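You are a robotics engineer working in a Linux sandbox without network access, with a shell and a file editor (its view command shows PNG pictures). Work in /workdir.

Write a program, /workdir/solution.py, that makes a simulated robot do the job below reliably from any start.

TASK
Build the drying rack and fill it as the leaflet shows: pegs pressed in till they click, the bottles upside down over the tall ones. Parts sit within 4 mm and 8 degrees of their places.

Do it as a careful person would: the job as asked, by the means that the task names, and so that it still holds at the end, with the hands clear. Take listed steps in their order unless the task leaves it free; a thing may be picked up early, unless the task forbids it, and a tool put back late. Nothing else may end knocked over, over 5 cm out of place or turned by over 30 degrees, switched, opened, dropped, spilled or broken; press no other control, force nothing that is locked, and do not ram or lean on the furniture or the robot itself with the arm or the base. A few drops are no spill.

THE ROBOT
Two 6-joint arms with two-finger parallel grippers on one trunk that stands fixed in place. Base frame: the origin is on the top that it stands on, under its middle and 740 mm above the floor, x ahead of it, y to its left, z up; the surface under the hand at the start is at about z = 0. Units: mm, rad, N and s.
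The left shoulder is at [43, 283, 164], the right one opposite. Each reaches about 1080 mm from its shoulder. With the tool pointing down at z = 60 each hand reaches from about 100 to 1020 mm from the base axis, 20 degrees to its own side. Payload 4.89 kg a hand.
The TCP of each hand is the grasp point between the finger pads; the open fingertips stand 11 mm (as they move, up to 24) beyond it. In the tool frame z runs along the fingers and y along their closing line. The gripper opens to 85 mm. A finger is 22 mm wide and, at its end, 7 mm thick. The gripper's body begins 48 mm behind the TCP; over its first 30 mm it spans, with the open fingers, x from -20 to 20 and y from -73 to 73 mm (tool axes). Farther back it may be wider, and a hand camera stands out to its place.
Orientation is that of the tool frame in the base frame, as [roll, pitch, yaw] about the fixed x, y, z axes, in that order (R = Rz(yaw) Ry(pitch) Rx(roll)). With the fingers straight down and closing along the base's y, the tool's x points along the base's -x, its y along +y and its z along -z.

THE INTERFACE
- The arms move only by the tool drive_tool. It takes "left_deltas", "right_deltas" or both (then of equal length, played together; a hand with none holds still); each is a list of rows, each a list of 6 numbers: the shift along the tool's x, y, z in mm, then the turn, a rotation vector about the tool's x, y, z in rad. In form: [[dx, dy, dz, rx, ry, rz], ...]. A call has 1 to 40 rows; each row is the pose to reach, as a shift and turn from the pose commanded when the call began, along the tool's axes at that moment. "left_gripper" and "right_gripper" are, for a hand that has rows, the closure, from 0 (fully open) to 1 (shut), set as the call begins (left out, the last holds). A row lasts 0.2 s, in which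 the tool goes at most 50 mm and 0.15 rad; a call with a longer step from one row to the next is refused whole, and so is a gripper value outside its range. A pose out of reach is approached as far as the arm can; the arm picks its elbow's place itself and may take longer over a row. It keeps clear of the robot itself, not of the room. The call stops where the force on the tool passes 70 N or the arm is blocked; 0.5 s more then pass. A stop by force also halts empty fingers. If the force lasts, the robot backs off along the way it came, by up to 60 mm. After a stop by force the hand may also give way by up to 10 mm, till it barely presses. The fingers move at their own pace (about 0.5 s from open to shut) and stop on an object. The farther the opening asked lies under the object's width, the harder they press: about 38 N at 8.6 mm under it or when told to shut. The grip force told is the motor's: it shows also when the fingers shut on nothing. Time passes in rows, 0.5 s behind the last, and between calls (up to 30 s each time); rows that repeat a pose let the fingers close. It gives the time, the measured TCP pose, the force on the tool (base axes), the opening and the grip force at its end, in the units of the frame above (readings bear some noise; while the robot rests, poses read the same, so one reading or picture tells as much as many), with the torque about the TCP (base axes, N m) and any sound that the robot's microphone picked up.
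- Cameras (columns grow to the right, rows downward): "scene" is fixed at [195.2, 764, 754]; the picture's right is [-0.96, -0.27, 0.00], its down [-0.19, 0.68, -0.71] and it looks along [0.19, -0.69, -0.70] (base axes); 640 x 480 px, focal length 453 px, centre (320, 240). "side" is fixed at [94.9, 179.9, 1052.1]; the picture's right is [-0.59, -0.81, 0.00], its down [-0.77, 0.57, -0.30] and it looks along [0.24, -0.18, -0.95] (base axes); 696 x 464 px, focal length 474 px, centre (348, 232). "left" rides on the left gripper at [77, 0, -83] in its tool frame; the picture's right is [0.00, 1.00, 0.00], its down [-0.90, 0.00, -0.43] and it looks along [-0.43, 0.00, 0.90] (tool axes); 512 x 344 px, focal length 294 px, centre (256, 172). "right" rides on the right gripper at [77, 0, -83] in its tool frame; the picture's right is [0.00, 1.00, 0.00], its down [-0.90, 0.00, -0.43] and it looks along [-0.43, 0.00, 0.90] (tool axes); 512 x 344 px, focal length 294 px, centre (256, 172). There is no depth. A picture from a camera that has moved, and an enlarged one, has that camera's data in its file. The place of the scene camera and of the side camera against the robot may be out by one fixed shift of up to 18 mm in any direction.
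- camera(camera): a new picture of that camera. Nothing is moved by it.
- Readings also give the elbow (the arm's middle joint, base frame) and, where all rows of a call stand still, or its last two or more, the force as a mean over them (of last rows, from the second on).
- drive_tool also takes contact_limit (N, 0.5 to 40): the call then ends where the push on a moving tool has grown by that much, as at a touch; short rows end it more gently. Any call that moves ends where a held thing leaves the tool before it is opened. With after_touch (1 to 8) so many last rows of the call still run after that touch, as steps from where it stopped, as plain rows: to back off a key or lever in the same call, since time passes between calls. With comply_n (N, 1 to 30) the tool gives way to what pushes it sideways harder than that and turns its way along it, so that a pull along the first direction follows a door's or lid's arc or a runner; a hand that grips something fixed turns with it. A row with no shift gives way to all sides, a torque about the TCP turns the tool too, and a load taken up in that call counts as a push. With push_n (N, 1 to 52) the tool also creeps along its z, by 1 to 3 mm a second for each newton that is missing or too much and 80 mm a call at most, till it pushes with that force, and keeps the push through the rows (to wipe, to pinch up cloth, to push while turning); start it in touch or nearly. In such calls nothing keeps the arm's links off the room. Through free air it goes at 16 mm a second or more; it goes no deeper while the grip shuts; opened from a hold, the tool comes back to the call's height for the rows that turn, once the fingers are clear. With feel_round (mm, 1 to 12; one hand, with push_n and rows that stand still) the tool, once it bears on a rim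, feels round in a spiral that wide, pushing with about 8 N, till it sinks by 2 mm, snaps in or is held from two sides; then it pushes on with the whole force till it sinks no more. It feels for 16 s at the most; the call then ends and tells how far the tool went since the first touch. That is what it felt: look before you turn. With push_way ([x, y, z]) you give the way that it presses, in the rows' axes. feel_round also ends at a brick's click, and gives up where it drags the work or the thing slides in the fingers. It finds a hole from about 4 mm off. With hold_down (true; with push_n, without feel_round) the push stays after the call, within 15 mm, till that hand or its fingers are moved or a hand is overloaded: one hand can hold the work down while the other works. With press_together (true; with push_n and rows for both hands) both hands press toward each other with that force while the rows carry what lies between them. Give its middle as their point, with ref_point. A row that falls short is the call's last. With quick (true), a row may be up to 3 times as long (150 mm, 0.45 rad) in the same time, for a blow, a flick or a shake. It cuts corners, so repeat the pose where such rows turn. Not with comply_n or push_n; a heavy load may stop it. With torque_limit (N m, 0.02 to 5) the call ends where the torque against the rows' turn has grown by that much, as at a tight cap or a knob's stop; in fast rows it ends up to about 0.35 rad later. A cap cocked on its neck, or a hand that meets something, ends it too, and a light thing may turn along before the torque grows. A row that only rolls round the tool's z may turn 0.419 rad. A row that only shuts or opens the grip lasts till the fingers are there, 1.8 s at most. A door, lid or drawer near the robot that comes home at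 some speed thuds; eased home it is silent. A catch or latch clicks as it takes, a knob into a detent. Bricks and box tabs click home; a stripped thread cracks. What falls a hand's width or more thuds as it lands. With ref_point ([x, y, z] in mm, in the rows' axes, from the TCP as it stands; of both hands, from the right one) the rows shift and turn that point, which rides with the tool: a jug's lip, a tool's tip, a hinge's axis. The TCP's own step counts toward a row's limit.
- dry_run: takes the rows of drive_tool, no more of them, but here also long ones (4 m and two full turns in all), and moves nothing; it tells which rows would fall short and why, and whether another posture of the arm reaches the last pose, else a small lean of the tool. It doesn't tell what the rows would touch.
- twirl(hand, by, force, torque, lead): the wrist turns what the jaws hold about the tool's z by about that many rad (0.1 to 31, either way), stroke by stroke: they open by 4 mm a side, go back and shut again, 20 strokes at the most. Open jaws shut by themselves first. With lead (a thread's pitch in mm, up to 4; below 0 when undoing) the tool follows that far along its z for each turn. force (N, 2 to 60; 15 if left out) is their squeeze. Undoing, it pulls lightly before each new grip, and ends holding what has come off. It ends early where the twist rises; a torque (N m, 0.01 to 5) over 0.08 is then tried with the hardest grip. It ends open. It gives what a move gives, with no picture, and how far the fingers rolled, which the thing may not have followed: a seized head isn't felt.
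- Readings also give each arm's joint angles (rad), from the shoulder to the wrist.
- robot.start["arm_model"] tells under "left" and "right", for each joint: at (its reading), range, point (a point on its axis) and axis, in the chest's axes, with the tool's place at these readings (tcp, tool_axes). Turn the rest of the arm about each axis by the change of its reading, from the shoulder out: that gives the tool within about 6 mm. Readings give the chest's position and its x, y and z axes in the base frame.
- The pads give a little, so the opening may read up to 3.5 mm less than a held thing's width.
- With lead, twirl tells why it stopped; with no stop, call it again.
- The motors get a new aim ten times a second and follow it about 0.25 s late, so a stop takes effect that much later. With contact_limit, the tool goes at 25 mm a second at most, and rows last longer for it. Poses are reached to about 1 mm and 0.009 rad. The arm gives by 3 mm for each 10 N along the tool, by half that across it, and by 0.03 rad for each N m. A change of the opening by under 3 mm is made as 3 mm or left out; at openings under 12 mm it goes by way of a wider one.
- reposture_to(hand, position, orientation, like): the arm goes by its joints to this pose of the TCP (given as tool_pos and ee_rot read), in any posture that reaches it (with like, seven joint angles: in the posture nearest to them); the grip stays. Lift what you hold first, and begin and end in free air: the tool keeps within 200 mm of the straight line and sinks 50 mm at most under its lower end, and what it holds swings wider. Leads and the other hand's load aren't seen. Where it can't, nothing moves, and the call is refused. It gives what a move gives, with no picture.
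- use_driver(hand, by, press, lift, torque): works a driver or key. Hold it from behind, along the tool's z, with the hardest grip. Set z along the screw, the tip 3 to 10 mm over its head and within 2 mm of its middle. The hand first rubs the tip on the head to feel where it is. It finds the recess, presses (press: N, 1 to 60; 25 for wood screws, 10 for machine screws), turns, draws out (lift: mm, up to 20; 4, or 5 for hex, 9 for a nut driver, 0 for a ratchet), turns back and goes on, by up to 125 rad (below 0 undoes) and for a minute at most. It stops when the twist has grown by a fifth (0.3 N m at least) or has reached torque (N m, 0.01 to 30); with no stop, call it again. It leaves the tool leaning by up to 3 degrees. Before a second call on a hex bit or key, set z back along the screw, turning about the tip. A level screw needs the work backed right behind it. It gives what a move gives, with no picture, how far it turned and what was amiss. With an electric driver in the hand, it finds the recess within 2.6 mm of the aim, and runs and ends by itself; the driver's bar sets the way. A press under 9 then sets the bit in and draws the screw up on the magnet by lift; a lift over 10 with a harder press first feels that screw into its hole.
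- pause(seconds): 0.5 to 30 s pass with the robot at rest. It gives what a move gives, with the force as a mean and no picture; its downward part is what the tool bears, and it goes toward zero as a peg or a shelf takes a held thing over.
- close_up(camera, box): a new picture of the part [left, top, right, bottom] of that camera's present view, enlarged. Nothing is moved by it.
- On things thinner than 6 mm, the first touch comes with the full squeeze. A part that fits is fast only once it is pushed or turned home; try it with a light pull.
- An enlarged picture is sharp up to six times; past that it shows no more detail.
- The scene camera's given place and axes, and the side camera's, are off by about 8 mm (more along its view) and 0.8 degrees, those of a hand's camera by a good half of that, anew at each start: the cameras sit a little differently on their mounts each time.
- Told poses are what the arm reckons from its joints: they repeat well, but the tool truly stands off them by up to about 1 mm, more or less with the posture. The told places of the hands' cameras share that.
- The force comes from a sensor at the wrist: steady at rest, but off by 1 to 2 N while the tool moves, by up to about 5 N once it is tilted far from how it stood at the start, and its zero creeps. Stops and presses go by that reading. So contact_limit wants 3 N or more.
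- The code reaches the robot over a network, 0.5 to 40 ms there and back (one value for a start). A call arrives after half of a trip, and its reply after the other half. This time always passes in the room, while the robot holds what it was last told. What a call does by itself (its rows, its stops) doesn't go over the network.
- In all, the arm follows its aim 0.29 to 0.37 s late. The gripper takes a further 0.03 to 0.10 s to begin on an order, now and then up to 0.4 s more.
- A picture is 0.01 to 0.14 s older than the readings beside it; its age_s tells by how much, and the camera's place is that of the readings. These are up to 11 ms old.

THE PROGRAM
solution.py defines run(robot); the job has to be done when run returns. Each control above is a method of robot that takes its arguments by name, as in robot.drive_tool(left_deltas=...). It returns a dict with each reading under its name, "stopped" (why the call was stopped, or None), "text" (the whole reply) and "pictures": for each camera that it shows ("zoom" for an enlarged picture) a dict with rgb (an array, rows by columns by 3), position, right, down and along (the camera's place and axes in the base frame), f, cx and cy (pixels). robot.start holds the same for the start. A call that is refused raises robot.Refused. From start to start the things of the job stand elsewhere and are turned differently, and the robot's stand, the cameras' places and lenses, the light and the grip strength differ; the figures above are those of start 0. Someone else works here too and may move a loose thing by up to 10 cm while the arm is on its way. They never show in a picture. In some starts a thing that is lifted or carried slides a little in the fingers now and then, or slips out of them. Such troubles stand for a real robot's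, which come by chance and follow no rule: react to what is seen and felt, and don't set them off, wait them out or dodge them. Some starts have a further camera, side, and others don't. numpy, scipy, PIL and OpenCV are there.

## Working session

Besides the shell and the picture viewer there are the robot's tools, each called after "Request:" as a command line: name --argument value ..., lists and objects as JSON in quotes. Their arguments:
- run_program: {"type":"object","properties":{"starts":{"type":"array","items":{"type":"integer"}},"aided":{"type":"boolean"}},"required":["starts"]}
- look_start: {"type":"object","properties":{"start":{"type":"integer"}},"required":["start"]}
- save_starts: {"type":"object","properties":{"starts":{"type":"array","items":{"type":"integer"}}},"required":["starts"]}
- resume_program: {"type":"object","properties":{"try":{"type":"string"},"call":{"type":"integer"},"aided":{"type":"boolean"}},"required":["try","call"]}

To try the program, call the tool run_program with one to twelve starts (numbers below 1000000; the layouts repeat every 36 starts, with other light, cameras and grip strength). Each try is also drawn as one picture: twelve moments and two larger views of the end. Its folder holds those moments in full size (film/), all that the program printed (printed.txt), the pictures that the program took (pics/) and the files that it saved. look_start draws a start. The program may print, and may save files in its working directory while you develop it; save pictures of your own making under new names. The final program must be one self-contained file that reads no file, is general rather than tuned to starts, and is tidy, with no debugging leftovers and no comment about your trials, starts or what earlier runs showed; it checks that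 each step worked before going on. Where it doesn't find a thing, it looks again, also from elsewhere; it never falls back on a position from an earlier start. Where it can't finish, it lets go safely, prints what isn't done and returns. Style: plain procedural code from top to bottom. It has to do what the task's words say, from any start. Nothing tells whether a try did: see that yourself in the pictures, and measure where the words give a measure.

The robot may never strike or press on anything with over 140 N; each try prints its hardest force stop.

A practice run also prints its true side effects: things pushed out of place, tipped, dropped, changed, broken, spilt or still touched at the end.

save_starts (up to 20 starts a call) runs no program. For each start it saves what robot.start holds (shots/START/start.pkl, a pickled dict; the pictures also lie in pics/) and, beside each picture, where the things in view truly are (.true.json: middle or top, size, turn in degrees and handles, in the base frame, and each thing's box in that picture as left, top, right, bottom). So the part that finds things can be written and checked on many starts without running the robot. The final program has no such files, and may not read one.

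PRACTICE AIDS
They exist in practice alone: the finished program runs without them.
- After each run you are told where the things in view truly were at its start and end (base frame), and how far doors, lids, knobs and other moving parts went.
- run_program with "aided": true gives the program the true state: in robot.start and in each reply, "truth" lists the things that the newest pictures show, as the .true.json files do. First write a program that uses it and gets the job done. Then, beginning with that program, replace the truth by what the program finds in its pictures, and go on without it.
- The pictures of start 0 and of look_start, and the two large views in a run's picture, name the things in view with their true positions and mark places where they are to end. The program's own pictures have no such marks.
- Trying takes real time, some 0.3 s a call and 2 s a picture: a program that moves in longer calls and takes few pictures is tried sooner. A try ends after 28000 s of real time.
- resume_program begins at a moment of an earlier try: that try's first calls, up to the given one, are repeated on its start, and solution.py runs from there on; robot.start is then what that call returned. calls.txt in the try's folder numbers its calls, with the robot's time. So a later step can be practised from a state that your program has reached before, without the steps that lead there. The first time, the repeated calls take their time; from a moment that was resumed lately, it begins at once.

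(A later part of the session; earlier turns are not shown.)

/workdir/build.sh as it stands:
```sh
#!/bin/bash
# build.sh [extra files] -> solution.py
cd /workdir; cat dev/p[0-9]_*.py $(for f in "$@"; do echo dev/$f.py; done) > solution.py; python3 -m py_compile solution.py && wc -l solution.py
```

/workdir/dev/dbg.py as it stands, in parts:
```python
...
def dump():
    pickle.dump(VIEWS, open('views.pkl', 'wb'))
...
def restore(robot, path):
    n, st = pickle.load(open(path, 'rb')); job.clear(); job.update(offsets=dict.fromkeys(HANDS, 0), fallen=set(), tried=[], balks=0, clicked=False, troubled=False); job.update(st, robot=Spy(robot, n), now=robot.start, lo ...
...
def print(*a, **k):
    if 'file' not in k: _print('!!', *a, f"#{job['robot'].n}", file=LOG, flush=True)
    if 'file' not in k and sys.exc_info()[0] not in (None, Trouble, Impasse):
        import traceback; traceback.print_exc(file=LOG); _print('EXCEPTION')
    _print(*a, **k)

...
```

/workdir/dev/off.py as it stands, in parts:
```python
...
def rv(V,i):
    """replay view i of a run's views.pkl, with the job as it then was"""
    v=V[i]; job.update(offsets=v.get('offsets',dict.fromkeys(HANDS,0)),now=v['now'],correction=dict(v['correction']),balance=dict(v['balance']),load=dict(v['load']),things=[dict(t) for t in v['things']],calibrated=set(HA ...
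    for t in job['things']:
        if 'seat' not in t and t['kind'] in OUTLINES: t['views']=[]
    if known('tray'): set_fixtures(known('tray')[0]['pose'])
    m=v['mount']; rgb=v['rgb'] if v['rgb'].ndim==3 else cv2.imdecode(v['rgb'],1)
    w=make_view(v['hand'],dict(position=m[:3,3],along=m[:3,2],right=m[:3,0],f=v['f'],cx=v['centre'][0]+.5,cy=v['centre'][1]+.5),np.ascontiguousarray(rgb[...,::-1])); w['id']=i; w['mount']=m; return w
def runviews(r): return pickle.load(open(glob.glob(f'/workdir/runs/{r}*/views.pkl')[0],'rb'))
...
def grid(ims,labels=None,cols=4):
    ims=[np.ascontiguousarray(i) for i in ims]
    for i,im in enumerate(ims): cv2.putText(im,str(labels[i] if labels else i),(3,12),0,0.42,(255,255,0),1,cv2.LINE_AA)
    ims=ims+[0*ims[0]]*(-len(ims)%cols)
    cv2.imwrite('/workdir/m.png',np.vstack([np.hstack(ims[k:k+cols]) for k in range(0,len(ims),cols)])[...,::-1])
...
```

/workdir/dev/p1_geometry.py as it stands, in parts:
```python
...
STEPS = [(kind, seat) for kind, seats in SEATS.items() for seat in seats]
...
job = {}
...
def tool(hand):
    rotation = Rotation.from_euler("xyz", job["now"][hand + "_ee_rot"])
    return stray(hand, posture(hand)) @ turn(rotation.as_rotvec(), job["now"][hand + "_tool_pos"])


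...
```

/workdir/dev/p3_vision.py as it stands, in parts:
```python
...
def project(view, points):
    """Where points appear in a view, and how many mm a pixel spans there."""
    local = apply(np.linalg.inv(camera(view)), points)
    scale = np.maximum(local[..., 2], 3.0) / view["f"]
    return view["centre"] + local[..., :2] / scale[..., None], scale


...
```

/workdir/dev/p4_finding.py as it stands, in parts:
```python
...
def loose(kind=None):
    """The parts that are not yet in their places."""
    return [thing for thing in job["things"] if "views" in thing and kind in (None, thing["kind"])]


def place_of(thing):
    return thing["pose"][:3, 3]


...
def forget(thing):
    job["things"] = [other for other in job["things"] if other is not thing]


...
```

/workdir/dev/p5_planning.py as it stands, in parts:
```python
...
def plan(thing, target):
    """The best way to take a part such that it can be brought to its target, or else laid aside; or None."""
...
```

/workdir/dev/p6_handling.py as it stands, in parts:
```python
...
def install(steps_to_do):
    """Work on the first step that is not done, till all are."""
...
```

Request:
run_program --starts '[612347,810003,820017,830025,840031,850044]'

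```text
start 612347: the program ran to its end; ended at 1185 s after 914 calls; force stops 0; side effects: none; picture: runs/054_start612347/film.png
truly, at the start (base frame, mm): white peg deck middle [410.0, 400.0, 24.0], turned -90.0 degrees; small blue bottle middle [414.0, -53.0, 62.0], turned 29.0 degrees; small blue bottle middle [399.0, -150.0, 62.0], turned 24.0 degrees; small blue bottle middle [478.0, -230.0, 62.0], turned -52.0 degrees; black collar middle [220.0, 380.0, 15.0], turned 79.0 degrees; orange seal middle [315.0, -50.0, 17.0], turned -90.0 degrees; black collar middle [219.0, 294.0, 15.0], turned 100.0 degrees; orange seal middle [315.0, -125.0, 17.0], turned -90.0 degrees; teal brush holder middle [277.0, -239.0, 37.0], turned -21.0 degrees; pink neck brush middle [382.0, -205.0, 70.0], turned -90.0 degrees; tall green peg middle [230.0, -40.0, 51.0], turned -90.0 degrees; tall green peg middle [230.0, -95.0, 51.0], turned -90.0 degrees; tall green peg middle [230.0, -150.0, 51.0], turned -90.0 degrees; short yellow peg middle [172.0, 558.0, 6.0], turned -70.0 degrees; short yellow peg middle [277.0, 429.0, 12.0], turned 126.0 degrees; short yellow peg middle [299.0, 507.0, 12.0], turned 120.0 degrees
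truly, at the end (base frame, mm): white peg deck middle [322.0, 132.0, 36.0], turned -90.0 degrees; small blue bottle middle [362.0, 216.0, 79.0], turned 137.0 degrees; small blue bottle middle [363.0, 160.0, 79.0], turned 159.0 degrees; small blue bottle middle [363.0, 100.0, 79.0], turned 82.0 degrees; black collar middle [281.0, 159.0, 32.0], turned 110.0 degrees; orange seal middle [280.0, 105.0, 26.0], turned -46.0 degrees; black collar middle [280.0, 214.0, 32.0], turned 99.0 degrees; orange seal middle [279.0, 51.0, 26.0], turned -61.0 degrees; teal brush holder middle [362.0, 48.0, 54.0], turned 9.0 degrees; pink neck brush middle [362.0, 47.0, 91.0], turned -60.0 degrees; tall green peg middle [362.0, 216.0, 67.0], turned -91.0 degrees; tall green peg middle [362.0, 158.0, 67.0], turned -75.0 degrees; tall green peg middle [362.0, 100.0, 67.0], turned -75.0 degrees; short yellow peg middle [280.0, 159.0, 48.0], turned 68.0 degrees; short yellow peg middle [280.0, 213.0, 48.0], turned 56.0 degrees; short yellow peg middle [280.0, 51.0, 48.0], turned 122.0 degrees
Trouble: the yellow peg is no longer where it was.
The rack is built and filled.

start 810003: the program ran to its end; ended at 1428 s after 1028 calls; force stops 0; side effects: none; picture: runs/054_start810003/film.png
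truly, at the start (base frame, mm): white peg deck middle [410.0, 250.0, 24.0], turned -90.0 degrees; small blue bottle middle [446.0, -44.0, 62.0], turned 144.0 degrees; small blue bottle middle [337.0, -414.0, 62.0], turned -76.0 degrees; small blue bottle middle [225.0, -491.0, 21.0], turned -175.0 degrees; black collar middle [289.0, 339.0, 15.0], turned 36.0 degrees; orange seal middle [315.0, -200.0, 17.0], turned -90.0 degrees; black collar middle [215.0, 384.0, 14.0], turned 160.0 degrees; orange seal middle [315.0, -275.0, 17.0], turned -90.0 degrees; teal brush holder middle [248.0, -357.0, 37.0], turned 140.0 degrees; pink neck brush middle [382.0, -355.0, 70.0], turned -90.0 degrees; tall green peg middle [230.0, -190.0, 51.0], turned -90.0 degrees; tall green peg middle [230.0, -245.0, 51.0], turned -90.0 degrees; tall green peg middle [230.0, -300.0, 51.0], turned -90.0 degrees; short yellow peg middle [167.0, 348.0, 6.0], turned 14.0 degrees; short yellow peg middle [174.0, 281.0, 6.0], turned 71.0 degrees; short yellow peg middle [237.0, 321.0, 12.0], turned -152.0 degrees
truly, at the end (base frame, mm): white peg deck middle [320.0, -20.0, 36.0], turned -90.0 degrees; small blue bottle middle [359.0, 63.0, 79.0], turned 26.0 degrees; small blue bottle middle [360.0, 5.0, 79.0], turned -109.0 degrees; small blue bottle middle [359.0, -53.0, 79.0], turned -136.0 degrees; black collar middle [277.0, 60.0, 32.0], turned 6.0 degrees; orange seal middle [277.0, -48.0, 26.0], turned -60.0 degrees; black collar middle [278.0, 6.0, 32.0], turned 144.0 degrees; orange seal middle [277.0, -101.0, 26.0], turned 62.0 degrees; teal brush holder middle [360.0, -106.0, 54.0], turned 125.0 degrees; pink neck brush middle [360.0, -106.0, 91.0], turned -31.0 degrees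; tall green peg middle [360.0, 6.0, 67.0], turned -60.0 degrees; tall green peg middle [359.0, -53.0, 67.0], turned -76.0 degrees; short yellow peg middle [277.0, -101.0, 48.0], turned 35.0 degrees; short yellow peg middle [278.0, 7.0, 48.0], turned -121.0 degrees; short yellow peg middle [278.0, -47.0, 48.0], turned -124.0 degrees; short yellow peg middle [278.0, 61.0, 48.0], turned 172.0 degrees
Trouble: the holder lies otherwise than it seemed.
Trouble: the right arm was stopped: stopped in row 9 (right hand): the held thing left the tool; the commanded pose is now the measured one.
Trouble: the bottle has slipped out of the right hand.
Trouble: the right arm was stopped: stopped in row 5 (right hand): the held thing left the tool; the commanded pose is now the measured one.
Trouble: the bottle has slipped out of the right hand.
The rack is built and filled.

start 820017: the program ran to its end; ended at 1477 s after 1119 calls; force stops 0; side effects: none; picture: runs/054_start820017/film.png
truly, at the start (base frame, mm): white peg deck middle [410.0, 350.0, 24.0], turned -90.0 degrees; small blue bottle middle [472.0, 2.0, 62.0], turned -102.0 degrees; small blue bottle middle [438.0, -299.0, 62.0], turned 101.0 degrees; small blue bottle middle [249.0, -395.0, 21.0], turned -4.0 degrees; black collar middle [257.0, 375.0, 15.0], turned 86.0 degrees; orange seal middle [315.0, -100.0, 17.0], turned -90.0 degrees; black collar middle [201.0, 175.0, 15.0], turned 4.0 degrees; orange seal middle [315.0, -175.0, 17.0], turned -90.0 degrees; teal brush holder middle [146.0, -271.0, 16.0], turned -97.0 degrees; pink neck brush middle [382.0, -255.0, 70.0], turned -90.0 degrees; tall green peg middle [230.0, -90.0, 51.0], turned -90.0 degrees; tall green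 peg middle [230.0, -145.0, 51.0], turned -90.0 degrees; tall green peg middle [230.0, -200.0, 51.0], turned -90.0 degrees; short yellow peg middle [167.0, 382.0, 6.0], turned -102.0 degrees; short yellow peg middle [203.0, 361.0, 12.0], turned -62.0 degrees; short yellow peg middle [278.0, 452.0, 12.0], turned -63.0 degrees
truly, at the end (base frame, mm): white peg deck middle [320.0, 78.0, 36.0], turned -90.0 degrees; small blue bottle middle [361.0, 162.0, 79.0], turned -123.0 degrees; small blue bottle middle [360.0, 103.0, 79.0], turned 49.0 degrees; small blue bottle middle [361.0, 45.0, 79.0], turned 72.0 degrees; black collar middle [279.0, 105.0, 32.0], turned 70.0 degrees; orange seal middle [278.0, 51.0, 26.0], turned 18.0 degrees; black collar middle [279.0, 159.0, 32.0], turned 4.0 degrees; orange seal middle [278.0, -2.0, 26.0], turned -44.0 degrees; teal brush holder middle [360.0, -7.0, 54.0], turned -96.0 degrees; pink neck brush middle [361.0, -8.0, 91.0], turned -46.0 degrees; tall green peg middle [360.0, 46.0, 67.0], turned -61.0 degrees; tall green peg middle [360.0, 162.0, 67.0], turned -77.0 degrees; tall green peg middle [360.0, 104.0, 67.0], turned -60.0 degrees; short yellow peg middle [278.0, -2.0, 48.0], turned -100.0 degrees; short yellow peg middle [278.0, 51.0, 48.0], turned -6.0 degrees; short yellow peg middle [278.0, 105.0, 48.0], turned 85.0 degrees
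Trouble: the right arm was stopped: stopped in row 4 (right hand): the held thing left the tool; the commanded pose is now the measured one.
Trouble: the green peg has slipped out of the right hand.
Trouble: the green peg is no longer where it was.
Trouble: the left arm was stopped: stopped in row 7 (left hand): the held thing left the tool; the commanded pose is now the measured one.
Trouble: the holder has slipped out of the left hand.
Trouble: the holder lies otherwise than it seemed.
The rack is built and filled.

start 830025: the program ran to its end; ended at 1370 s after 1043 calls; force stops 0; side effects: none; picture: runs/054_start830025/film.png
truly, at the start (base frame, mm): white peg deck middle [410.0, 350.0, 24.0], turned -90.0 degrees; small blue bottle middle [472.0, 2.0, 62.0], turned -102.0 degrees; small blue bottle middle [438.0, -299.0, 62.0], turned 101.0 degrees; small blue bottle middle [249.0, -395.0, 21.0], turned -4.0 degrees; black collar middle [257.0, 375.0, 15.0], turned 86.0 degrees; orange seal middle [315.0, -100.0, 17.0], turned -90.0 degrees; black collar middle [201.0, 175.0, 15.0], turned 4.0 degrees; orange seal middle [315.0, -175.0, 17.0], turned -90.0 degrees; teal brush holder middle [146.0, -271.0, 16.0], turned -97.0 degrees; pink neck brush middle [382.0, -255.0, 70.0], turned -90.0 degrees; tall green peg middle [230.0, -90.0, 51.0], turned -90.0 degrees; tall green peg middle [230.0, -145.0, 51.0], turned -90.0 degrees; tall green peg middle [230.0, -200.0, 51.0], turned -90.0 degrees; short yellow peg middle [167.0, 382.0, 6.0], turned -102.0 degrees; short yellow peg middle [203.0, 361.0, 12.0], turned -62.0 degrees; short yellow peg middle [278.0, 452.0, 12.0], turned -63.0 degrees
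truly, at the end (base frame, mm): white peg deck middle [319.0, 82.0, 36.0], turned -90.0 degrees; small blue bottle middle [360.0, 167.0, 79.0], turned -123.0 degrees; small blue bottle middle [359.0, 108.0, 79.0], turned 48.0 degrees; small blue bottle middle [359.0, 50.0, 79.0], turned 58.0 degrees; black collar middle [277.0, 109.0, 32.0], turned 69.0 degrees; orange seal middle [277.0, 55.0, 26.0], turned -61.0 degrees; black collar middle [277.0, 164.0, 32.0], turned -11.0 degrees; orange seal middle [276.0, 2.0, 26.0], turned -60.0 degrees; teal brush holder middle [359.0, -3.0, 54.0], turned -72.0 degrees; pink neck brush middle [359.0, -3.0, 91.0], turned -46.0 degrees; tall green peg middle [360.0, 166.0, 67.0], turned -75.0 degrees; tall green peg middle [359.0, 108.0, 67.0], turned -75.0 degrees; tall green peg middle [359.0, 50.0, 67.0], turned -75.0 degrees; short yellow peg middle [276.0, 1.0, 48.0], turned -141.0 degrees; short yellow peg middle [277.0, 55.0, 48.0], turned -153.0 degrees; short yellow peg middle [277.0, 109.0, 48.0], turned 131.0 degrees
Trouble: the yellow peg does not go into its place.
Trouble: the yellow peg does not go into its place.
Trouble: the yellow peg is no longer where it was.
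The rack is built and filled.

start 840031: the program ran to its end; ended at 1503 s after 1084 calls; force stops 0; side effects: none; picture: runs/054_start840031/film.png
truly, at the start (base frame, mm): white peg deck middle [360.0, 250.0, 24.0], turned -90.0 degrees; small blue bottle middle [434.0, -126.0, 62.0], turned 50.0 degrees; small blue bottle middle [388.0, -272.0, 62.0], turned 125.0 degrees; small blue bottle middle [392.0, -377.0, 62.0], turned 77.0 degrees; black collar middle [247.0, 243.0, 15.0], turned -80.0 degrees; orange seal middle [265.0, -200.0, 17.0], turned -90.0 degrees; black collar middle [180.0, 177.0, 15.0], turned 2.0 degrees; orange seal middle [265.0, -275.0, 17.0], turned -90.0 degrees; teal brush holder middle [250.0, -396.0, 37.0], turned 151.0 degrees; pink neck brush middle [332.0, -355.0, 70.0], turned -90.0 degrees; tall green peg middle [180.0, -190.0, 51.0], turned -90.0 degrees; tall green peg middle [180.0, -245.0, 51.0], turned -90.0 degrees; tall green peg middle [180.0, -300.0, 51.0], turned -90.0 degrees; short yellow peg middle [116.0, 321.0, 6.0], turned -21.0 degrees; short yellow peg middle [129.0, 240.0, 6.0], turned -145.0 degrees; short yellow peg middle [203.0, 233.0, 12.0], turned 50.0 degrees
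truly, at the end (base frame, mm): white peg deck middle [270.0, -22.0, 36.0], turned -90.0 degrees; small blue bottle middle [309.0, 61.0, 79.0], turned 10.0 degrees; small blue bottle middle [310.0, 3.0, 79.0], turned 54.0 degrees; small blue bottle middle [310.0, -55.0, 79.0], turned 104.0 degrees; black collar middle [227.0, 5.0, 32.0], turned -97.0 degrees; orange seal middle [228.0, -49.0, 26.0], turned -45.0 degrees; black collar middle [227.0, 58.0, 32.0], turned -11.0 degrees; orange seal middle [227.0, -104.0, 26.0], turned -135.0 degrees; teal brush holder middle [310.0, -107.0, 54.0], turned -164.0 degrees; pink neck brush middle [310.0, -106.0, 91.0], turned -30.0 degrees; tall green peg middle [309.0, 62.0, 67.0], turned -75.0 degrees; tall green peg middle [309.0, 4.0, 67.0], turned -105.0 degrees; tall green peg middle [310.0, -54.0, 67.0], turned -75.0 degrees; short yellow peg middle [228.0, -104.0, 48.0], turned 51.0 degrees; short yellow peg middle [228.0, -49.0, 48.0], turned -33.0 degrees; short yellow peg middle [227.0, 4.0, 48.0], turned 98.0 degrees
Trouble: the left arm was stopped: stopped in row 5 (left hand): the held thing left the tool; the commanded pose is now the measured one.
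Trouble: the deck has slipped out of the left hand.
Trouble: the left arm was stopped: stopped in row 16 (left hand): the held thing left the tool; the commanded pose is now the measured one.
Trouble: the yellow peg has slipped out of the left hand.
Trouble: the right arm was stopped: stopped in row 12 (right hand): the held thing left the tool; the commanded pose is now the measured one.
Trouble: the bottle has slipped out of the right hand.
The rack is built and filled.

start 850044: the program ran to its end; ended at 2038 s after 1473 calls; force stops 0; side effects: none; picture: runs/054_start850044/film.png
truly, at the start (base frame, mm): white peg deck middle [410.0, 350.0, 24.0], turned -90.0 degrees; small blue bottle middle [470.0, 101.0, 62.0], turned 175.0 degrees; small blue bottle middle [437.0, -174.0, 62.0], turned -135.0 degrees; small blue bottle middle [468.0, -301.0, 62.0], turned 173.0 degrees; black collar middle [298.0, 346.0, 15.0], turned -96.0 degrees; orange seal middle [315.0, -100.0, 17.0], turned -90.0 degrees; black collar middle [275.0, 276.0, 15.0], turned 100.0 degrees; orange seal middle [315.0, -175.0, 17.0], turned -90.0 degrees; teal brush holder middle [255.0, -275.0, 37.0], turned -104.0 degrees; pink neck brush middle [382.0, -255.0, 70.0], turned -90.0 degrees; tall green peg middle [230.0, -90.0, 51.0], turned -90.0 degrees; tall green peg middle [230.0, -145.0, 51.0], turned -90.0 degrees; tall green peg middle [230.0, -200.0, 51.0], turned -90.0 degrees; short yellow peg middle [163.0, 388.0, 6.0], turned -3.0 degrees; short yellow peg middle [263.0, 464.0, 12.0], turned -51.0 degrees; short yellow peg middle [195.0, 353.0, 12.0], turned 130.0 degrees
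truly, at the end (base frame, mm): white peg deck middle [318.0, 80.0, 36.0], turned -90.0 degrees; small blue bottle middle [357.0, 164.0, 79.0], turned -69.0 degrees; small blue bottle middle [358.0, 106.0, 79.0], turned 180.0 degrees; small blue bottle middle [358.0, 47.0, 79.0], turned -23.0 degrees; black collar middle [276.0, 107.0, 32.0], turned -110.0 degrees; orange seal middle [276.0, 53.0, 26.0], turned -61.0 degrees; black collar middle [274.0, 160.0, 32.0], turned 98.0 degrees; orange seal middle [276.0, -1.0, 26.0], turned 66.0 degrees; teal brush holder middle [358.0, -5.0, 54.0], turned -72.0 degrees; pink neck brush middle [358.0, -5.0, 91.0], turned -44.0 degrees; tall green peg middle [358.0, 164.0, 67.0], turned -58.0 degrees; tall green peg middle [358.0, 106.0, 67.0], turned -76.0 degrees; tall green peg middle [358.0, 48.0, 67.0], turned -75.0 degrees; short yellow peg middle [276.0, 53.0, 48.0], turned 7.0 degrees; short yellow peg middle [276.0, 161.0, 48.0], turned -73.0 degrees; short yellow peg middle [276.0, -1.0, 48.0], turned 81.0 degrees
Trouble: the yellow peg was missed by the fingers.
Trouble: the yellow peg is no longer where it was.
Trouble: the yellow peg was missed by the fingers.
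Trouble: the yellow peg is no longer where it was.
Trouble: the yellow peg is no longer where it was.
Trouble: the yellow peg is no longer where it was.
Trouble: the left arm was stopped: stopped in row 9 (left hand): the held thing left the tool; the commanded pose is now the measured one.
Trouble: the seal has slipped out of the left hand.
The rack is built and filled.
```

```bash
cd /workdir; ls runs/054_start612347/ | tr '\n' ' '; cat > dev/e17.py <<'E'
def run(robot):
    try:
        restore(robot, '/workdir/runs/054_start612347/cp_7.pkl')
        job['robot'].n = 464
        for t in loose('yellow peg'): forget(t)
        job['lost'] = tool('left')[:3, 3]; job['fallen'].add('yellow peg'); job['troubled'] = True
        install(STEPS[:8])
    finally:
        dump()
E
./build.sh dbg e17; grep -n "Trouble\|^take\|^put\|^lay\|^hand\|close \|let go" runs/054_start850044/log.txt | sed -n 18,75p | cut -c1-170
```

```text
calls.txt cp_0.pkl cp_1.pkl cp_10.pkl cp_11.pkl cp_12.pkl cp_13.pkl cp_14.pkl cp_15.pkl cp_16.pkl cp_2.pkl cp_3.pkl cp_4.pkl cp_5.pkl cp_6.pkl cp_7.pkl cp_8.pkl cp_9.pkl cp_surveyed.pkl film film.png log.txt pics printed.txt solution.py views.pkl 2356 solution.py
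140:   close left False err [-0.34 -0.13  0.12] gap 0.0 grip 28.4 F [1.3, -1.0, 0.6]
141:!! Trouble: the yellow peg was missed by the fingers. #305
144:take ['yellow peg', (-42, 81)] #310 t338
168:   close left True err [0.08 0.72 0.33] gap 13.2 grip 34.5 F [1.5, -1.2, 0.6]
169:hand_over ['left'] #345 t386
172:   close right True err [ 0.17  0.63 -0.92] gap 12.3 grip 35.0 F [0.2, 0.4, 1.3]
173:put ['right', (-42, 81)] #357 t406
183:   let go at [277.31 159.93  47.29] tilt 0.4 lean 1 F [-1.1, 1.0, 3.7]
185:take ['yellow peg', (-42, 27)] #377 t432
199:   close right True err [0.33 0.86 0.4 ] gap 12.3 grip 35.2 F [-0.1, -0.1, 1.8]
200:lay_aside ['right'] #399 t477
203:   let go at [458.97   4.53  13.6 ] tilt 89.8 lean 25 F [-0.8, 1.0, 1.1]
206:take ['yellow peg', (-42, 27)] #409 t502
217:   close left True err [-0.37 -0.11 -0.39] gap 12.8 grip 34.8 F [0.8, -0.2, 0.5]
218:hand_over ['left'] #430 t533
221:   close right True err [-0.11  0.01  0.15] gap 12.3 grip 34.6 F [0.4, -0.1, 0.4]
222:put ['right', (-42, 27)] #442 t555
232:   let go at [276.9  106.02  46.96] tilt 0.2 lean 0 F [-1.3, -1.2, 4.5]
234:take ['yellow peg', (-42, -27)] #458 t575
247:   close left True err [ 0.19 -0.13 -0.34] gap 48.0 grip 34.8 F [1.0, 0.0, 2.0]
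248:lay_aside ['left'] #475 t607
251:   let go at [459.62   4.05  14.81] tilt 90.2 lean 0 F [1.1, 0.1, 1.1]
254:take ['yellow peg', (-42, -27)] #486 t631
264:   close left True err [-0.12  0.12  0.03] gap 12.8 grip 34.9 F [1.2, -0.3, 0.0]
265:hand_over ['left'] #506 t657
268:   close right True err [-0.01 -0.3  -0.17] gap 12.3 grip 34.7 F [0.5, -0.6, 0.3]
269:put ['right', (-42, -27)] #515 t674
278:   let go at [276.35  52.06  47.34] tilt 0.2 lean 0 F [1.1, 0.3, 2.9]
280:take ['yellow peg', (-42, -81)] #534 t698
335:!! Trouble: the yellow peg is no longer where it was. #635
339:take ['yellow peg', (-42, -81)] #640 t812
378:   close right False err [ -4.72   0.27 -34.53] gap 21.1 grip 0.0 F [0.7, 0.8, 0.8]
379:!! Trouble: the yellow peg was missed by the fingers. #698
384:take ['yellow peg', (-42, -81)] #705 t919
456:!! Trouble: the yellow peg is no longer where it was. #829
460:take ['yellow peg', (-42, -81)] #835 t1089
485:!! Trouble: the yellow peg is no longer where it was. #870
488:take ['yellow peg', (-42, -81)] #875 t1140
513:!! Trouble: the yellow peg is no longer where it was. #910
516:take ['yellow peg', (-42, -81)] #915 t1192
544:   close right True err [-0.24  0.11 -0.31] gap 12.8 grip 34.7 F [1.7, -0.2, 1.4]
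547:lay_aside ['right'] #968 t1261
550:   let go at [458.84   4.01  11.85] tilt 89.7 lean 11 F [1.9, -0.7, 0.5]
554:take ['yellow peg', (-42, -81)] #979 t1288
564:   close left True err [ 0.17 -0.33 -0.1 ] gap 12.8 grip 35.2 F [1.7, -0.2, 0.5]
565:hand_over ['left'] #999 t1313
568:   close right True err [ 0.12 -0.18 -0.11] gap 12.3 grip 34.6 F [0.2, -1.2, 0.6]
569:put ['right', (-42, -81)] #1011 t1335
579:   let go at [276.32  -1.79  47.8 ] tilt 0.4 lean 0 F [3.0, -1.5, 4.5]
581:take ['holder', (40, -85)] #1029 t1359
594:   close left True err [ 0.05 -0.23  0.28] gap 32.3 grip 33.6 F [1.7, -0.2, 0.7]
595:put ['left', (40, -85)] #1055 t1402
600:   let go at [358.24  -6.45  54.31] tilt 0.3 lean 0 F [2.1, 0.0, 1.9]
605:take ['collar', (-42, 81)] #1074 t1420
618:   close right True err [ 0.14  0.24 -2.88] gap 38.7 grip 33.4 F [1.0, -0.9, 3.4]
619:put ['right', (-42, 81)] #1097 t1466
623:   let go at [275.19 159.94  30.05] tilt 0.3 lean 0 F [3.1, 0.4, 4.3]
628:take ['collar', (-42, 27)] #1112 t1482
```

Request:
resume_program --try "053_start612347" --call 464

```text
start 612347: the program ran to its end; ended at 580 s after 0 calls; force stops 0; side effects: none; picture: runs/055_start612347/film.png
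truly, at the start (base frame, mm): white peg deck middle [410.0, 400.0, 24.0], turned -90.0 degrees; small blue bottle middle [414.0, -53.0, 62.0], turned 29.0 degrees; small blue bottle middle [399.0, -150.0, 62.0], turned 24.0 degrees; small blue bottle middle [478.0, -230.0, 62.0], turned -52.0 degrees; black collar middle [220.0, 380.0, 15.0], turned 79.0 degrees; orange seal middle [315.0, -50.0, 17.0], turned -90.0 degrees; black collar middle [219.0, 294.0, 15.0], turned 100.0 degrees; orange seal middle [315.0, -125.0, 17.0], turned -90.0 degrees; teal brush holder middle [277.0, -239.0, 37.0], turned -21.0 degrees; pink neck brush middle [382.0, -205.0, 70.0], turned -90.0 degrees; tall green peg middle [230.0, -40.0, 51.0], turned -90.0 degrees; tall green peg middle [230.0, -95.0, 51.0], turned -90.0 degrees; tall green peg middle [230.0, -150.0, 51.0], turned -90.0 degrees; short yellow peg middle [172.0, 558.0, 6.0], turned -70.0 degrees; short yellow peg middle [277.0, 429.0, 12.0], turned 126.0 degrees; short yellow peg middle [299.0, 507.0, 12.0], turned 120.0 degrees
truly, at the end (base frame, mm): white peg deck middle [321.0, 132.0, 36.0], turned -90.0 degrees; small blue bottle middle [414.0, -53.0, 62.0], turned 29.0 degrees; small blue bottle middle [399.0, -150.0, 62.0], turned 24.0 degrees; small blue bottle middle [478.0, -230.0, 62.0], turned -52.0 degrees; black collar middle [220.0, 380.0, 15.0], turned 79.0 degrees; orange seal middle [315.0, -50.0, 17.0], turned -90.0 degrees; black collar middle [219.0, 294.0, 15.0], turned 100.0 degrees; orange seal middle [315.0, -125.0, 17.0], turned -90.0 degrees; teal brush holder middle [277.0, -239.0, 37.0], turned -21.0 degrees; pink neck brush middle [382.0, -205.0, 70.0], turned -90.0 degrees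; tall green peg middle [361.0, 216.0, 67.0], turned -90.0 degrees; tall green peg middle [361.0, 158.0, 67.0], turned -75.0 degrees; tall green peg middle [360.0, 99.0, 67.0], turned -75.0 degrees; short yellow peg middle [279.0, 105.0, 48.0], turned 53.0 degrees; short yellow peg middle [279.0, 213.0, 48.0], turned 25.0 degrees; short yellow peg middle [279.0, 159.0, 48.0], turned 34.0 degrees
```

```bash
cd /workdir; sed -i 's/cp_7/cp_6/' dev/e17.py; ./build.sh dbg e17; sed -n 280,547p runs/054_start850044/log.txt | grep -v "detour\|fit take" | cut -c1-190 | sed "s/'collar': 2, 'seal': 2, 'bottle': 3, 'brush': 1//; s/'holder': 1,//" | head -150
```

```text
2356 solution.py
take ['yellow peg', (-42, -81)] #534 t698
  plan yellow peg [194.45 352.53  11.31] z[0.74 0.67 0.01] m0.90: None
  scan v92 left {'yellow peg': 1,  }
  plan yellow peg [194.8  352.59  12.5 ] z[0.74 0.68 0.  ] m0.94: None
  plan yellow peg [194.8  352.59  12.5 ] z[0.74 0.68 0.  ] m0.94: None
  plan yellow peg [194.8  352.59  12.5 ] z[0.74 0.68 0.  ] m0.94: None
  scan v93 left {'yellow peg': 1,  }
  plan yellow peg [195.23 352.47  12.5 ] z[ 0.74  0.67 -0.  ] m0.94: None
  plan yellow peg [195.23 352.47  12.5 ] z[ 0.74  0.67 -0.  ] m0.94: None
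  plan yellow peg [195.23 352.47  12.5 ] z[ 0.74  0.67 -0.  ] m0.94: None
  scan v94 left {'yellow peg': 1,  }
  plan yellow peg [194.02 352.81  12.09] z[0.73 0.68 0.08] m0.92: None
  plan yellow peg [194.02 352.81  12.09] z[0.73 0.68 0.08] m0.92: None
  plan yellow peg [194.02 352.81  12.09] z[0.73 0.68 0.08] m0.92: None
  scan v95 left { }
  scan v96 left {'yellow peg': 1,  }
  plan yellow peg [193.69 352.78  12.5 ] z[0.73 0.68 0.  ] m0.93: None
  plan yellow peg [193.69 352.78  12.5 ] z[0.73 0.68 0.  ] m0.93: None
  plan yellow peg [193.69 352.78  12.5 ] z[0.73 0.68 0.  ] m0.93: None
  scan v97 left {'yellow peg': 1,  }
  plan yellow peg [195.14 353.59  12.5 ] z[0.74 0.67 0.  ] m0.88: None
  plan yellow peg [195.14 353.59  12.5 ] z[0.74 0.67 0.  ] m0.88: None
  plan yellow peg [195.14 353.59  12.5 ] z[0.74 0.67 0.  ] m0.88: None
  scan v98 right { }
  scan v99 right { }
  scan v100 right { }
  scan v101 right { }
  scan v102 right { }
  scan v103 right { }
  scan v104 left {'yellow peg': 1,  }
  plan yellow peg [195.18 353.19  12.5 ] z[0.74 0.67 0.  ] m0.88: None
  plan yellow peg [195.18 353.19  12.5 ] z[0.74 0.67 0.  ] m0.88: None
  plan yellow peg [195.18 353.19  12.5 ] z[0.74 0.67 0.  ] m0.88: None
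  scan v105 left {'yellow peg': 1,  }
  plan yellow peg [194.69 352.72  11.55] z[0.75 0.66 0.03] m0.94: None
  plan yellow peg [194.69 352.72  11.55] z[0.75 0.66 0.03] m0.94: None
  plan yellow peg [194.69 352.72  11.55] z[0.75 0.66 0.03] m0.94: None
  scan v106 left {'yellow peg': 1,  }
  plan yellow peg [194.22 353.43  11.92] z[0.75 0.66 0.04] m0.84: None
  plan yellow peg [194.22 353.43  11.92] z[0.75 0.66 0.04] m0.84: None
  plan yellow peg [194.22 353.43  11.92] z[0.75 0.66 0.04] m0.84: None
  scan v107 left { }
  scan v108 left {'yellow peg': 1,  }
  plan yellow peg [194.32 353.01  12.5 ] z[0.73 0.68 0.  ] m0.88: None
  plan yellow peg [194.32 353.01  12.5 ] z[0.73 0.68 0.  ] m0.88: None
  plan yellow peg [194.32 353.01  12.5 ] z[0.73 0.68 0.  ] m0.88: None
  scan v109 left {'yellow peg': 1,  'collar': 2, 'seal': 1, 'bottle': 3, 'brush': 1}
  plan yellow peg [195.67 355.43  12.5 ] z[-0.73 -0.68 -0.  ] m0.89: None
  plan yellow peg [195.67 355.43  12.5 ] z[-0.73 -0.68 -0.  ] m0.89: None
  plan yellow peg [195.67 355.43  12.5 ] z[-0.73 -0.68 -0.  ] m0.89: None
  scan v110 right {'yellow peg': 2,  }
  plan yellow peg [186.92 339.7   14.54] z[-0.31 -0.88  0.36] m0.78: right put lean 39 pitch 30 grip [ 0.    0.   28.19] open 21.0
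  scan v111 right {'yellow peg': 1,  }
!! Trouble: the yellow peg is no longer where it was. #635
survey [] #635 t807
  scan v112 left {'yellow peg': 1,  }
take ['yellow peg', (-42, -81)] #640 t812
  plan yellow peg [195.48 353.36  12.5 ] z[-0.75 -0.67 -0.  ] m0.66: None
  scan v113 left {'yellow peg': 1,  }
  plan yellow peg [194.67 352.79  12.5 ] z[0.74 0.68 0.  ] m0.93: None
  plan yellow peg [194.67 352.79  12.5 ] z[0.74 0.68 0.  ] m0.93: None
  plan yellow peg [194.67 352.79  12.5 ] z[0.74 0.68 0.  ] m0.93: None
  scan v114 left {'yellow peg': 1,  }
  plan yellow peg [194.94 351.92  12.5 ] z[ 0.74  0.67 -0.  ] m0.95: None
  plan yellow peg [194.94 351.92  12.5 ] z[ 0.74  0.67 -0.  ] m0.95: None
  plan yellow peg [194.94 351.92  12.5 ] z[ 0.74  0.67 -0.  ] m0.95: None
  scan v115 left {'yellow peg': 1,  }
  plan yellow peg [194.17 353.07  12.5 ] z[0.74 0.67 0.  ] m0.89: None
  plan yellow peg [194.17 353.07  12.5 ] z[0.74 0.67 0.  ] m0.89: None
  plan yellow peg [194.17 353.07  12.5 ] z[0.74 0.67 0.  ] m0.89: None
   no way left patience 25
  scan v116 left {'yellow peg': 1,  }
  plan yellow peg [195.57 352.94  12.5 ] z[ 0.74  0.67 -0.  ] m0.94: None
  plan yellow peg [195.57 352.94  12.5 ] z[ 0.74  0.67 -0.  ] m0.94: None
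  plan yellow peg [195.57 352.94  12.5 ] z[ 0.74  0.67 -0.  ] m0.94: None
  scan v117 left {'yellow peg': 1,  }
  plan yellow peg [194.07 353.16  12.5 ] z[0.73 0.68 0.  ] m0.94: None
  plan yellow peg [194.07 353.16  12.5 ] z[0.73 0.68 0.  ] m0.94: None
  plan yellow peg [194.07 353.16  12.5 ] z[0.73 0.68 0.  ] m0.94: None
  scan v118 left { }
  scan v119 right {'yellow peg': 1,  }
  plan yellow peg [194.1  351.12  12.5 ] z[ 0.74  0.67 -0.  ] m0.94: right lay aside lean 12 pitch 78 grip [-5.87  0.   22.44] open 21.0
  scan v120 right {'yellow peg': 1,  }
  plan yellow peg [194.3  352.11  12.5 ] z[0.73 0.68 0.  ] m0.81: right lay aside lean 12 pitch 78 grip [-8.8   0.   23.07] open 21.0
   no way right patience 25
  scan v121 right {'yellow peg': 1,  }
   #696 right {'contact_limit': 5.0} pos [205.8 363.2  67.2] F [0.7 0.8 0.8] gap 21.1 grip 0.0 | right hand out of reach, approached as far as the arm can: row 6 (row 6: the arm would meet t
   close right False err [ -4.72   0.27 -34.53] gap 21.1 grip 0.0 F [0.7, 0.8, 0.8]
!! Trouble: the yellow peg was missed by the fingers. #698
survey [] #698 t906
   no way left patience 25
  scan v124 left {'yellow peg': 1,  }
take ['yellow peg', (-42, -81)] #705 t919
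  plan yellow peg [195.98 352.77   7.19] z[0.74 0.68 0.02] m0.92: None
  scan v125 left {'yellow peg': 1,  }
  plan yellow peg [194.82 352.53  12.5 ] z[ 0.74  0.67 -0.  ] m0.92: None
  plan yellow peg [194.82 352.53  12.5 ] z[ 0.74  0.67 -0.  ] m0.92: None
  plan yellow peg [194.82 352.53  12.5 ] z[ 0.74  0.67 -0.  ] m0.92: None
  scan v126 left {'yellow peg': 1,  }
  plan yellow peg [195.33 352.16  12.5 ] z[ 0.74  0.67 -0.  ] m0.94: None
  plan yellow peg [195.33 352.16  12.5 ] z[ 0.74  0.67 -0.  ] m0.94: None
  plan yellow peg [195.33 352.16  12.5 ] z[ 0.74  0.67 -0.  ] m0.94: None
  scan v127 left {'yellow peg': 1,  }
  plan yellow peg [194.66 353.22  12.5 ] z[0.74 0.68 0.  ] m0.92: None
  plan yellow peg [194.66 353.22  12.5 ] z[0.74 0.68 0.  ] m0.92: None
  plan yellow peg [194.66 353.22  12.5 ] z[0.74 0.68 0.  ] m0.92: None
  scan v128 left {'yellow peg': 1,  }
  plan yellow peg [196.23 353.05  12.5 ] z[ 0.74  0.67 -0.  ] m0.89: None
  plan yellow peg [196.23 353.05  12.5 ] z[ 0.74  0.67 -0.  ] m0.89: None
  plan yellow peg [196.23 353.05  12.5 ] z[ 0.74  0.67 -0.  ] m0.89: None
  scan v129 left {'yellow peg': 1,  }
  plan yellow peg [193.97 348.63   6.83] z[0.73 0.68 0.  ] m0.94: None
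  plan yellow peg [193.97 348.63   6.83] z[0.73 0.68 0.  ] m0.94: None
  plan yellow peg [193.97 348.63   6.83] z[0.73 0.68 0.  ] m0.94: None
  scan v130 left { }
  scan v131 right {'yellow peg': 1,  }
  plan yellow peg [194.77 355.85   6.78] z[ 0.74  0.67 -0.02] m0.92: None
  plan yellow peg [194.77 355.85   6.78] z[ 0.74  0.67 -0.02] m0.92: None
  plan yellow peg [194.77 355.85   6.78] z[ 0.74  0.67 -0.02] m0.92: None
  scan v132 right { }
  scan v133 right { }
  scan v134 right { }
  scan v135 right { }
  scan v136 right { }
  scan v137 left {'yellow peg': 1,  }
  plan yellow peg [195.39 352.79  12.5 ] z[0.74 0.67 0.  ] m0.91: None
  plan yellow peg [195.39 352.79  12.5 ] z[0.74 0.67 0.  ] m0.91: None
  plan yellow peg [195.39 352.79  12.5 ] z[0.74 0.67 0.  ] m0.91: None
  scan v138 left {'yellow peg': 1,  }
  plan yellow peg [195.38 352.33  12.5 ] z[0.74 0.67 0.  ] m0.93: None
  plan yellow peg [195.38 352.33  12.5 ] z[0.74 0.67 0.  ] m0.93: None
  plan yellow peg [195.38 352.33  12.5 ] z[0.74 0.67 0.  ] m0.93: None
  scan v139 left {'yellow peg': 1,  }
  plan yellow peg [193.06 352.58  11.68] z[0.77 0.62 0.11] m0.86: right lay aside lean 6 pitch 78 grip [14.67  0.   23.31] open 21.0
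   no way right patience 25
  scan v140 right {'yellow peg': 1,  }
  plan yellow peg [194.51 352.68  12.5 ] z[0.74 0.67 0.  ] m0.83: None
   no way left patience 25
  scan v141 left {'yellow peg': 1,  }
  plan yellow peg [194.26 352.57  11.95] z[0.76 0.65 0.09] m0.92: left lay aside lean 30 pitch 90 grip [ 0.    0.   19.71] open 52.5
  scan v142 left {'yellow peg': 1,  }
  plan yellow peg [195.15 352.84  12.5 ] z[0.74 0.67 0.  ] m0.87: None
  scan v143 left {'yellow peg': 1,  }
  plan yellow peg [194.91 352.7   12.5 ] z[ 0.74  0.68 -0.  ] m0.93: None
  plan yellow peg [194.91 352.7   12.5 ] z[ 0.74  0.68 -0.  ] m0.93: None
  plan yellow peg [194.91 352.7   12.5 ] z[ 0.74  0.68 -0.  ] m0.93: None
  scan v144 left {'yellow peg': 1,  }
  plan yellow peg [195.4  352.46  12.5 ] z[ 0.74  0.67 -0.  ] m0.93: None
  plan yellow peg [195.4  352.46  12.5 ] z[ 0.74  0.67 -0.  ] m0.93: None
  plan yellow peg [195.4  352.46  12.5 ] z[ 0.74  0.67 -0.  ] m0.93: None
```

Request:
resume_program --try "053_start612347" --call 464

```text
start 612347: the program ran to its end; ended at 657 s after 56 calls; force stops 0; side effects: none; picture: runs/056_start612347/film.png
truly, at the start (base frame, mm): white peg deck middle [410.0, 400.0, 24.0], turned -90.0 degrees; small blue bottle middle [414.0, -53.0, 62.0], turned 29.0 degrees; small blue bottle middle [399.0, -150.0, 62.0], turned 24.0 degrees; small blue bottle middle [478.0, -230.0, 62.0], turned -52.0 degrees; black collar middle [220.0, 380.0, 15.0], turned 79.0 degrees; orange seal middle [315.0, -50.0, 17.0], turned -90.0 degrees; black collar middle [219.0, 294.0, 15.0], turned 100.0 degrees; orange seal middle [315.0, -125.0, 17.0], turned -90.0 degrees; teal brush holder middle [277.0, -239.0, 37.0], turned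 -21.0 degrees; pink neck brush middle [382.0, -205.0, 70.0], turned -90.0 degrees; tall green peg middle [230.0, -40.0, 51.0], turned -90.0 degrees; tall green peg middle [230.0, -95.0, 51.0], turned -90.0 degrees; tall green peg middle [230.0, -150.0, 51.0], turned -90.0 degrees; short yellow peg middle [172.0, 558.0, 6.0], turned -70.0 degrees; short yellow peg middle [277.0, 429.0, 12.0], turned 126.0 degrees; short yellow peg middle [299.0, 507.0, 12.0], turned 120.0 degrees
truly, at the end (base frame, mm): white peg deck middle [320.0, 131.0, 36.0], turned -90.0 degrees; small blue bottle middle [414.0, -53.0, 62.0], turned 29.0 degrees; small blue bottle middle [399.0, -150.0, 62.0], turned 24.0 degrees; small blue bottle middle [478.0, -230.0, 62.0], turned -52.0 degrees; black collar middle [220.0, 380.0, 15.0], turned 79.0 degrees; orange seal middle [315.0, -50.0, 17.0], turned -90.0 degrees; black collar middle [219.0, 294.0, 15.0], turned 100.0 degrees; orange seal middle [315.0, -125.0, 17.0], turned -90.0 degrees; teal brush holder middle [277.0, -239.0, 37.0], turned -21.0 degrees; pink neck brush middle [382.0, -205.0, 70.0], turned -90.0 degrees; tall green peg middle [361.0, 215.0, 67.0], turned -90.0 degrees; tall green peg middle [360.0, 157.0, 67.0], turned -75.0 degrees; tall green peg middle [360.0, 99.0, 67.0], turned -75.0 degrees; short yellow peg middle [279.0, 105.0, 48.0], turned 53.0 degrees; short yellow peg middle [278.0, 213.0, 48.0], turned 25.0 degrees; short yellow peg middle [278.0, 159.0, 48.0], turned 34.0 degrees
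```

```bash
cd /workdir; cut -c1-200 runs/056_start612347/log.txt | sed "s/'collar': 2, 'seal': 2, 'bottle': 3, 'brush': 1//; s/'holder': 1,//" | head -40; grep "#696" runs/054_start850044/log.txt; sed -n 516,546p runs/054_start850044/log.txt | grep "plan" | tail -3 | cut -c1-200; for r in runs/0*_start{12,48,84}; do echo $r; grep -c "plan.*None" $r/log.txt; grep "plan yellow peg \[19[3-6]" $r/log.txt | tail -2; done
```

```text
survey [] #464 t582
   #465 left {'left_gripper': 0.0} pos [414.4  30.6 326. ] F [0.6 0.8 1.7] gap 85.1 grip 0.1 | heard: thud
  scan v0 left {'yellow peg': 1,  }
take ['yellow peg', (-42, -81)] #469 t584
  plan yellow peg [445.39  55.5   12.5 ] z[-0.49  0.87 -0.  ] m0.92: left hand over lean 0 pitch 90 grip [ 6.    0.   19.19] open 21.0
  scan v1 left {'yellow peg': 1,  }
  plan yellow peg [445.61  55.07  12.5 ] z[-0.49  0.87  0.  ] m0.90: left hand over lean 0 pitch 90 grip [ 6.    0.   19.19] open 21.0
   detour left n3 effort 2.7/2.3 top 233 back 391 patience 400 load None
  scan v2 left {'yellow peg': 1,  }
   fit take yellow peg v[3] [445.69  54.31  11.68] d[ 0.13 -0.3  -0.46] 1.3deg m0.90 s1.00 
   fit take yellow peg v[0, 1, 3] [445.53  54.83  12.29] d[-0.03  0.22  0.15] 0.2deg m0.87 s1.00 
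   fit take yellow peg v[4] [445.22  54.83  12.45] d[-0.31  0.    0.16] 0.5deg m0.93 s1.00 
   fit take yellow peg v[0, 1, 3, 4] [445.43  54.76  12.12] d[-0.1  -0.06 -0.17] 0.2deg m0.88 s1.00 
   close left True err [-0.9  -0.09  0.45] gap 12.9 grip 29.6 F [0.2, 0.3, 0.5]
hand_over ['left'] #489 t609
   fit find_in_hand yellow peg v[5, 6] [431.07 168.7  375.89] d[0.26 1.15 0.44] 1.1deg m0.78 s0.56 
   close right True err [-0.58  0.27 -0.15] gap 12.5 grip 29.6 F [-1.3, -2.7, -0.1]
put ['right', (-42, -81)] #501 t631
   fit check_grip yellow peg v[7] [279.3   52.75 162.49] d[-0.54  0.58 -0.27] 0.9deg m0.92 s0.50 
   fit refit_deck deck v[8] [320.5  132.61  23.69] d[-0.46 -0.53  0.01] 0.0deg m0.88 s0.82 
   #509 right {'contact_limit': 5.0} pos [279.9  51.5  86.8] F [ 0.3 -0.6  0.8] gap 12.5 grip 29.8 | stopped in row 6 (right hand): touch
   #510 right {'push_n': 10} pos [279.8  51.3  86. ] F [ 0.7 -0.3  8.5] gap 12.5 grip 29.9 | 
   #511 right {'push_n': 10} pos [280.1  51.7  85.9] F [-0.8 -1.8 10.5] gap 12.5 grip 29.7 | 
   #512 right {'push_n': 14} pos [279.9  51.4  85.5] F [ 0.1  0.1 12.7] gap 12.5 grip 29.7 | 
   #513 right {'push_n': 17} pos [279.9  51.   84.6] F [-0.3 -0.3 17. ] gap 12.5 grip 29.4 | 
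   #514 right {'push_n': 24} pos [279.5  51.1  83.6] F [ 0.8 -1.2 23.7] gap 12.5 grip 29.2 | 
   #515 right {'push_n': 31} pos [279.6  51.1  77.5] F [ 0.2 -2.2 27.8] gap 12.5 grip 29.1 | heard: snap
   #516 right {'push_n': 14} pos [279.6  51.1  77.5] F [-0.4 -0.2 15.6] gap 12.5 grip 30.1 | 
   #517 right {'push_n': 3} pos [279.5  51.1  77.6] F [ 0.4 -0.6  1.1] gap 12.5 grip 30.1 | 
   let go at [278.97  51.15  46.25] tilt 0.1 lean 0 F [0.4, -0.6, 1.1]
checkpoint 7 call 520 time 657.1
   #696 right {'contact_limit': 5.0} pos [205.8 363.2  67.2] F [0.7 0.8 0.8] gap 21.1 grip 0.0 | right hand out of reach, approached as far as the arm can: row 6 (row 6: the arm would meet the other arm; short by 5.0 mm and 0.0 rad)
  plan yellow peg [194.83 352.33  12.5 ] z[ 0.74  0.68 -0.  ] m0.93: None
  plan yellow peg [194.68 351.59  12.5 ] z[ 0.74  0.67 -0.  ] m0.94: right lay aside lean 12 pitch 78 grip [ 5.87  0.   22.44] open 21.0
  plan yellow peg [194.68 352.06  12.51] z[ 0.74  0.67 -0.  ] m0.84: right lay aside lean 12 pitch 78 grip [ 5.87  0.   22.44] open 21.0
runs/024_start12
20
  plan yellow peg [194.5  352.47  12.79] z[ 0.74  0.68 -0.01] m0.94: right hand over lean 19 pitch 102 grip [-14.67   0.    24.31] open 17.5
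  plan yellow peg [194.67 352.81  12.01] z[ 0.74  0.67 -0.  ] m0.92: right hand over lean 19 pitch 102 grip [-8.8   0.   25.07] open 17.5
runs/025_start12
0
runs/026_start12
0
runs/029_start12
1
  plan yellow peg [194.82 352.94  12.52] z[ 0.73  0.68 -0.02] m0.91: right hand over lean 19 pitch 102 grip [-8.8   0.   25.07] open 17.5
  plan yellow peg [194.79 352.02  13.28] z[ 0.73  0.68 -0.  ] m0.74: right hand over lean 19 pitch 102 grip [-11.74   0.    24.69] open 21.0
runs/030_start12
0
runs/037_start48
29
  plan yellow peg [194.88 351.5   12.5 ] z[ 0.74  0.68 -0.  ] m0.87: right lay aside lean 12 pitch 78 grip [ 5.87  0.   22.44] open 21.0
  plan yellow peg [194.78 351.92  12.5 ] z[ 0.73  0.68 -0.  ] m0.85: right lay aside lean 12 pitch 78 grip [ 5.87  0.   22.44] open 21.0
runs/042_start84
73
  plan yellow peg [194.97 352.37  12.5 ] z[ 0.73  0.68 -0.  ] m0.92: right lay aside lean 12 pitch 78 grip [ 5.87  0.   22.44] open 21.0
  plan yellow peg [195.5  352.65  12.5 ] z[ 0.74  0.68 -0.  ] m0.87: right lay aside lean 12 pitch 78 grip [ 5.87  0.   22.44] open 21.0
```

```bash
cd /workdir; cat > /tmp/a1.py <<'E'
exec(open('/workdir/dev/off.py').read())
V=runviews('054_start850044')
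ims=[];lab=[]
for i in (92,93,120,121,122,123):
    v=rv(V,i); q=project(v,[(195,353,12)])[0][0]; s=project(v,[(195,353,12)])[1][0]
    h=110/s; M=np.float32([[420/(2*h),0,-(q[0]-h)*420/(2*h)],[0,420/(2*h),-(q[1]-h)*420/(2*h)]])
    ims.append(cv2.warpAffine(v['rgb'],M,(420,420),flags=cv2.INTER_CUBIC)); lab.append(i)
grid(ims,lab,3)
for t in job['things']: print(t['kind'],place_of(t),t['pose'][:3,2])
print(job['board'][:3,3])
E
python3 /tmp/a1.py
```

```text
tray [320.16  79.38  -0.01] [-0.  0.  1.]
collar [297.67 347.24  12.42] [-0.02 -0.04  1.  ]
collar [274.43 276.66  13.65] [-0.01 -0.04  1.  ]
deck [318.55  78.73  23.54] [0. 0. 1.]
leaflet [603.33  75.08 137.7 ] [-0.88  0.02  0.48]
seal [ 313.75 -174.76   17.41] [0.01 0.02 1.  ]
bottle [ 467.24 -302.13   63.2 ] [ 0. -0. -1.]
bottle [469.   100.76  62.79] [-0.  0. -1.]
bottle [ 436.76 -174.16   62.71] [-0.01  0.01 -1.  ]
brush [ 381.29 -250.38   70.6 ] [-0.   -0.1   0.99]
green peg [358.89 162.58  66.51] [0. 0. 1.]
green peg [358.65 104.58  66.53] [0. 0. 1.]
green peg [358.42  46.58  66.55] [0. 0. 1.]
yellow peg [276.87 159.9   47.51] [0. 0. 1.]
yellow peg [276.66 105.91  47.53] [0. 0. 1.]
yellow peg [276.44  51.91  47.55] [0. 0. 1.]
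holder [ 254.19 -274.9    38.49] [0.   0.01 1.  ]
seal [ 314.31 -100.39   16.68] [-0.01  0.02  1.  ]
yellow peg [194.1  352.73  11.65] [0.73 0.68 0.01]
[320.16  79.38   0.  ]
```

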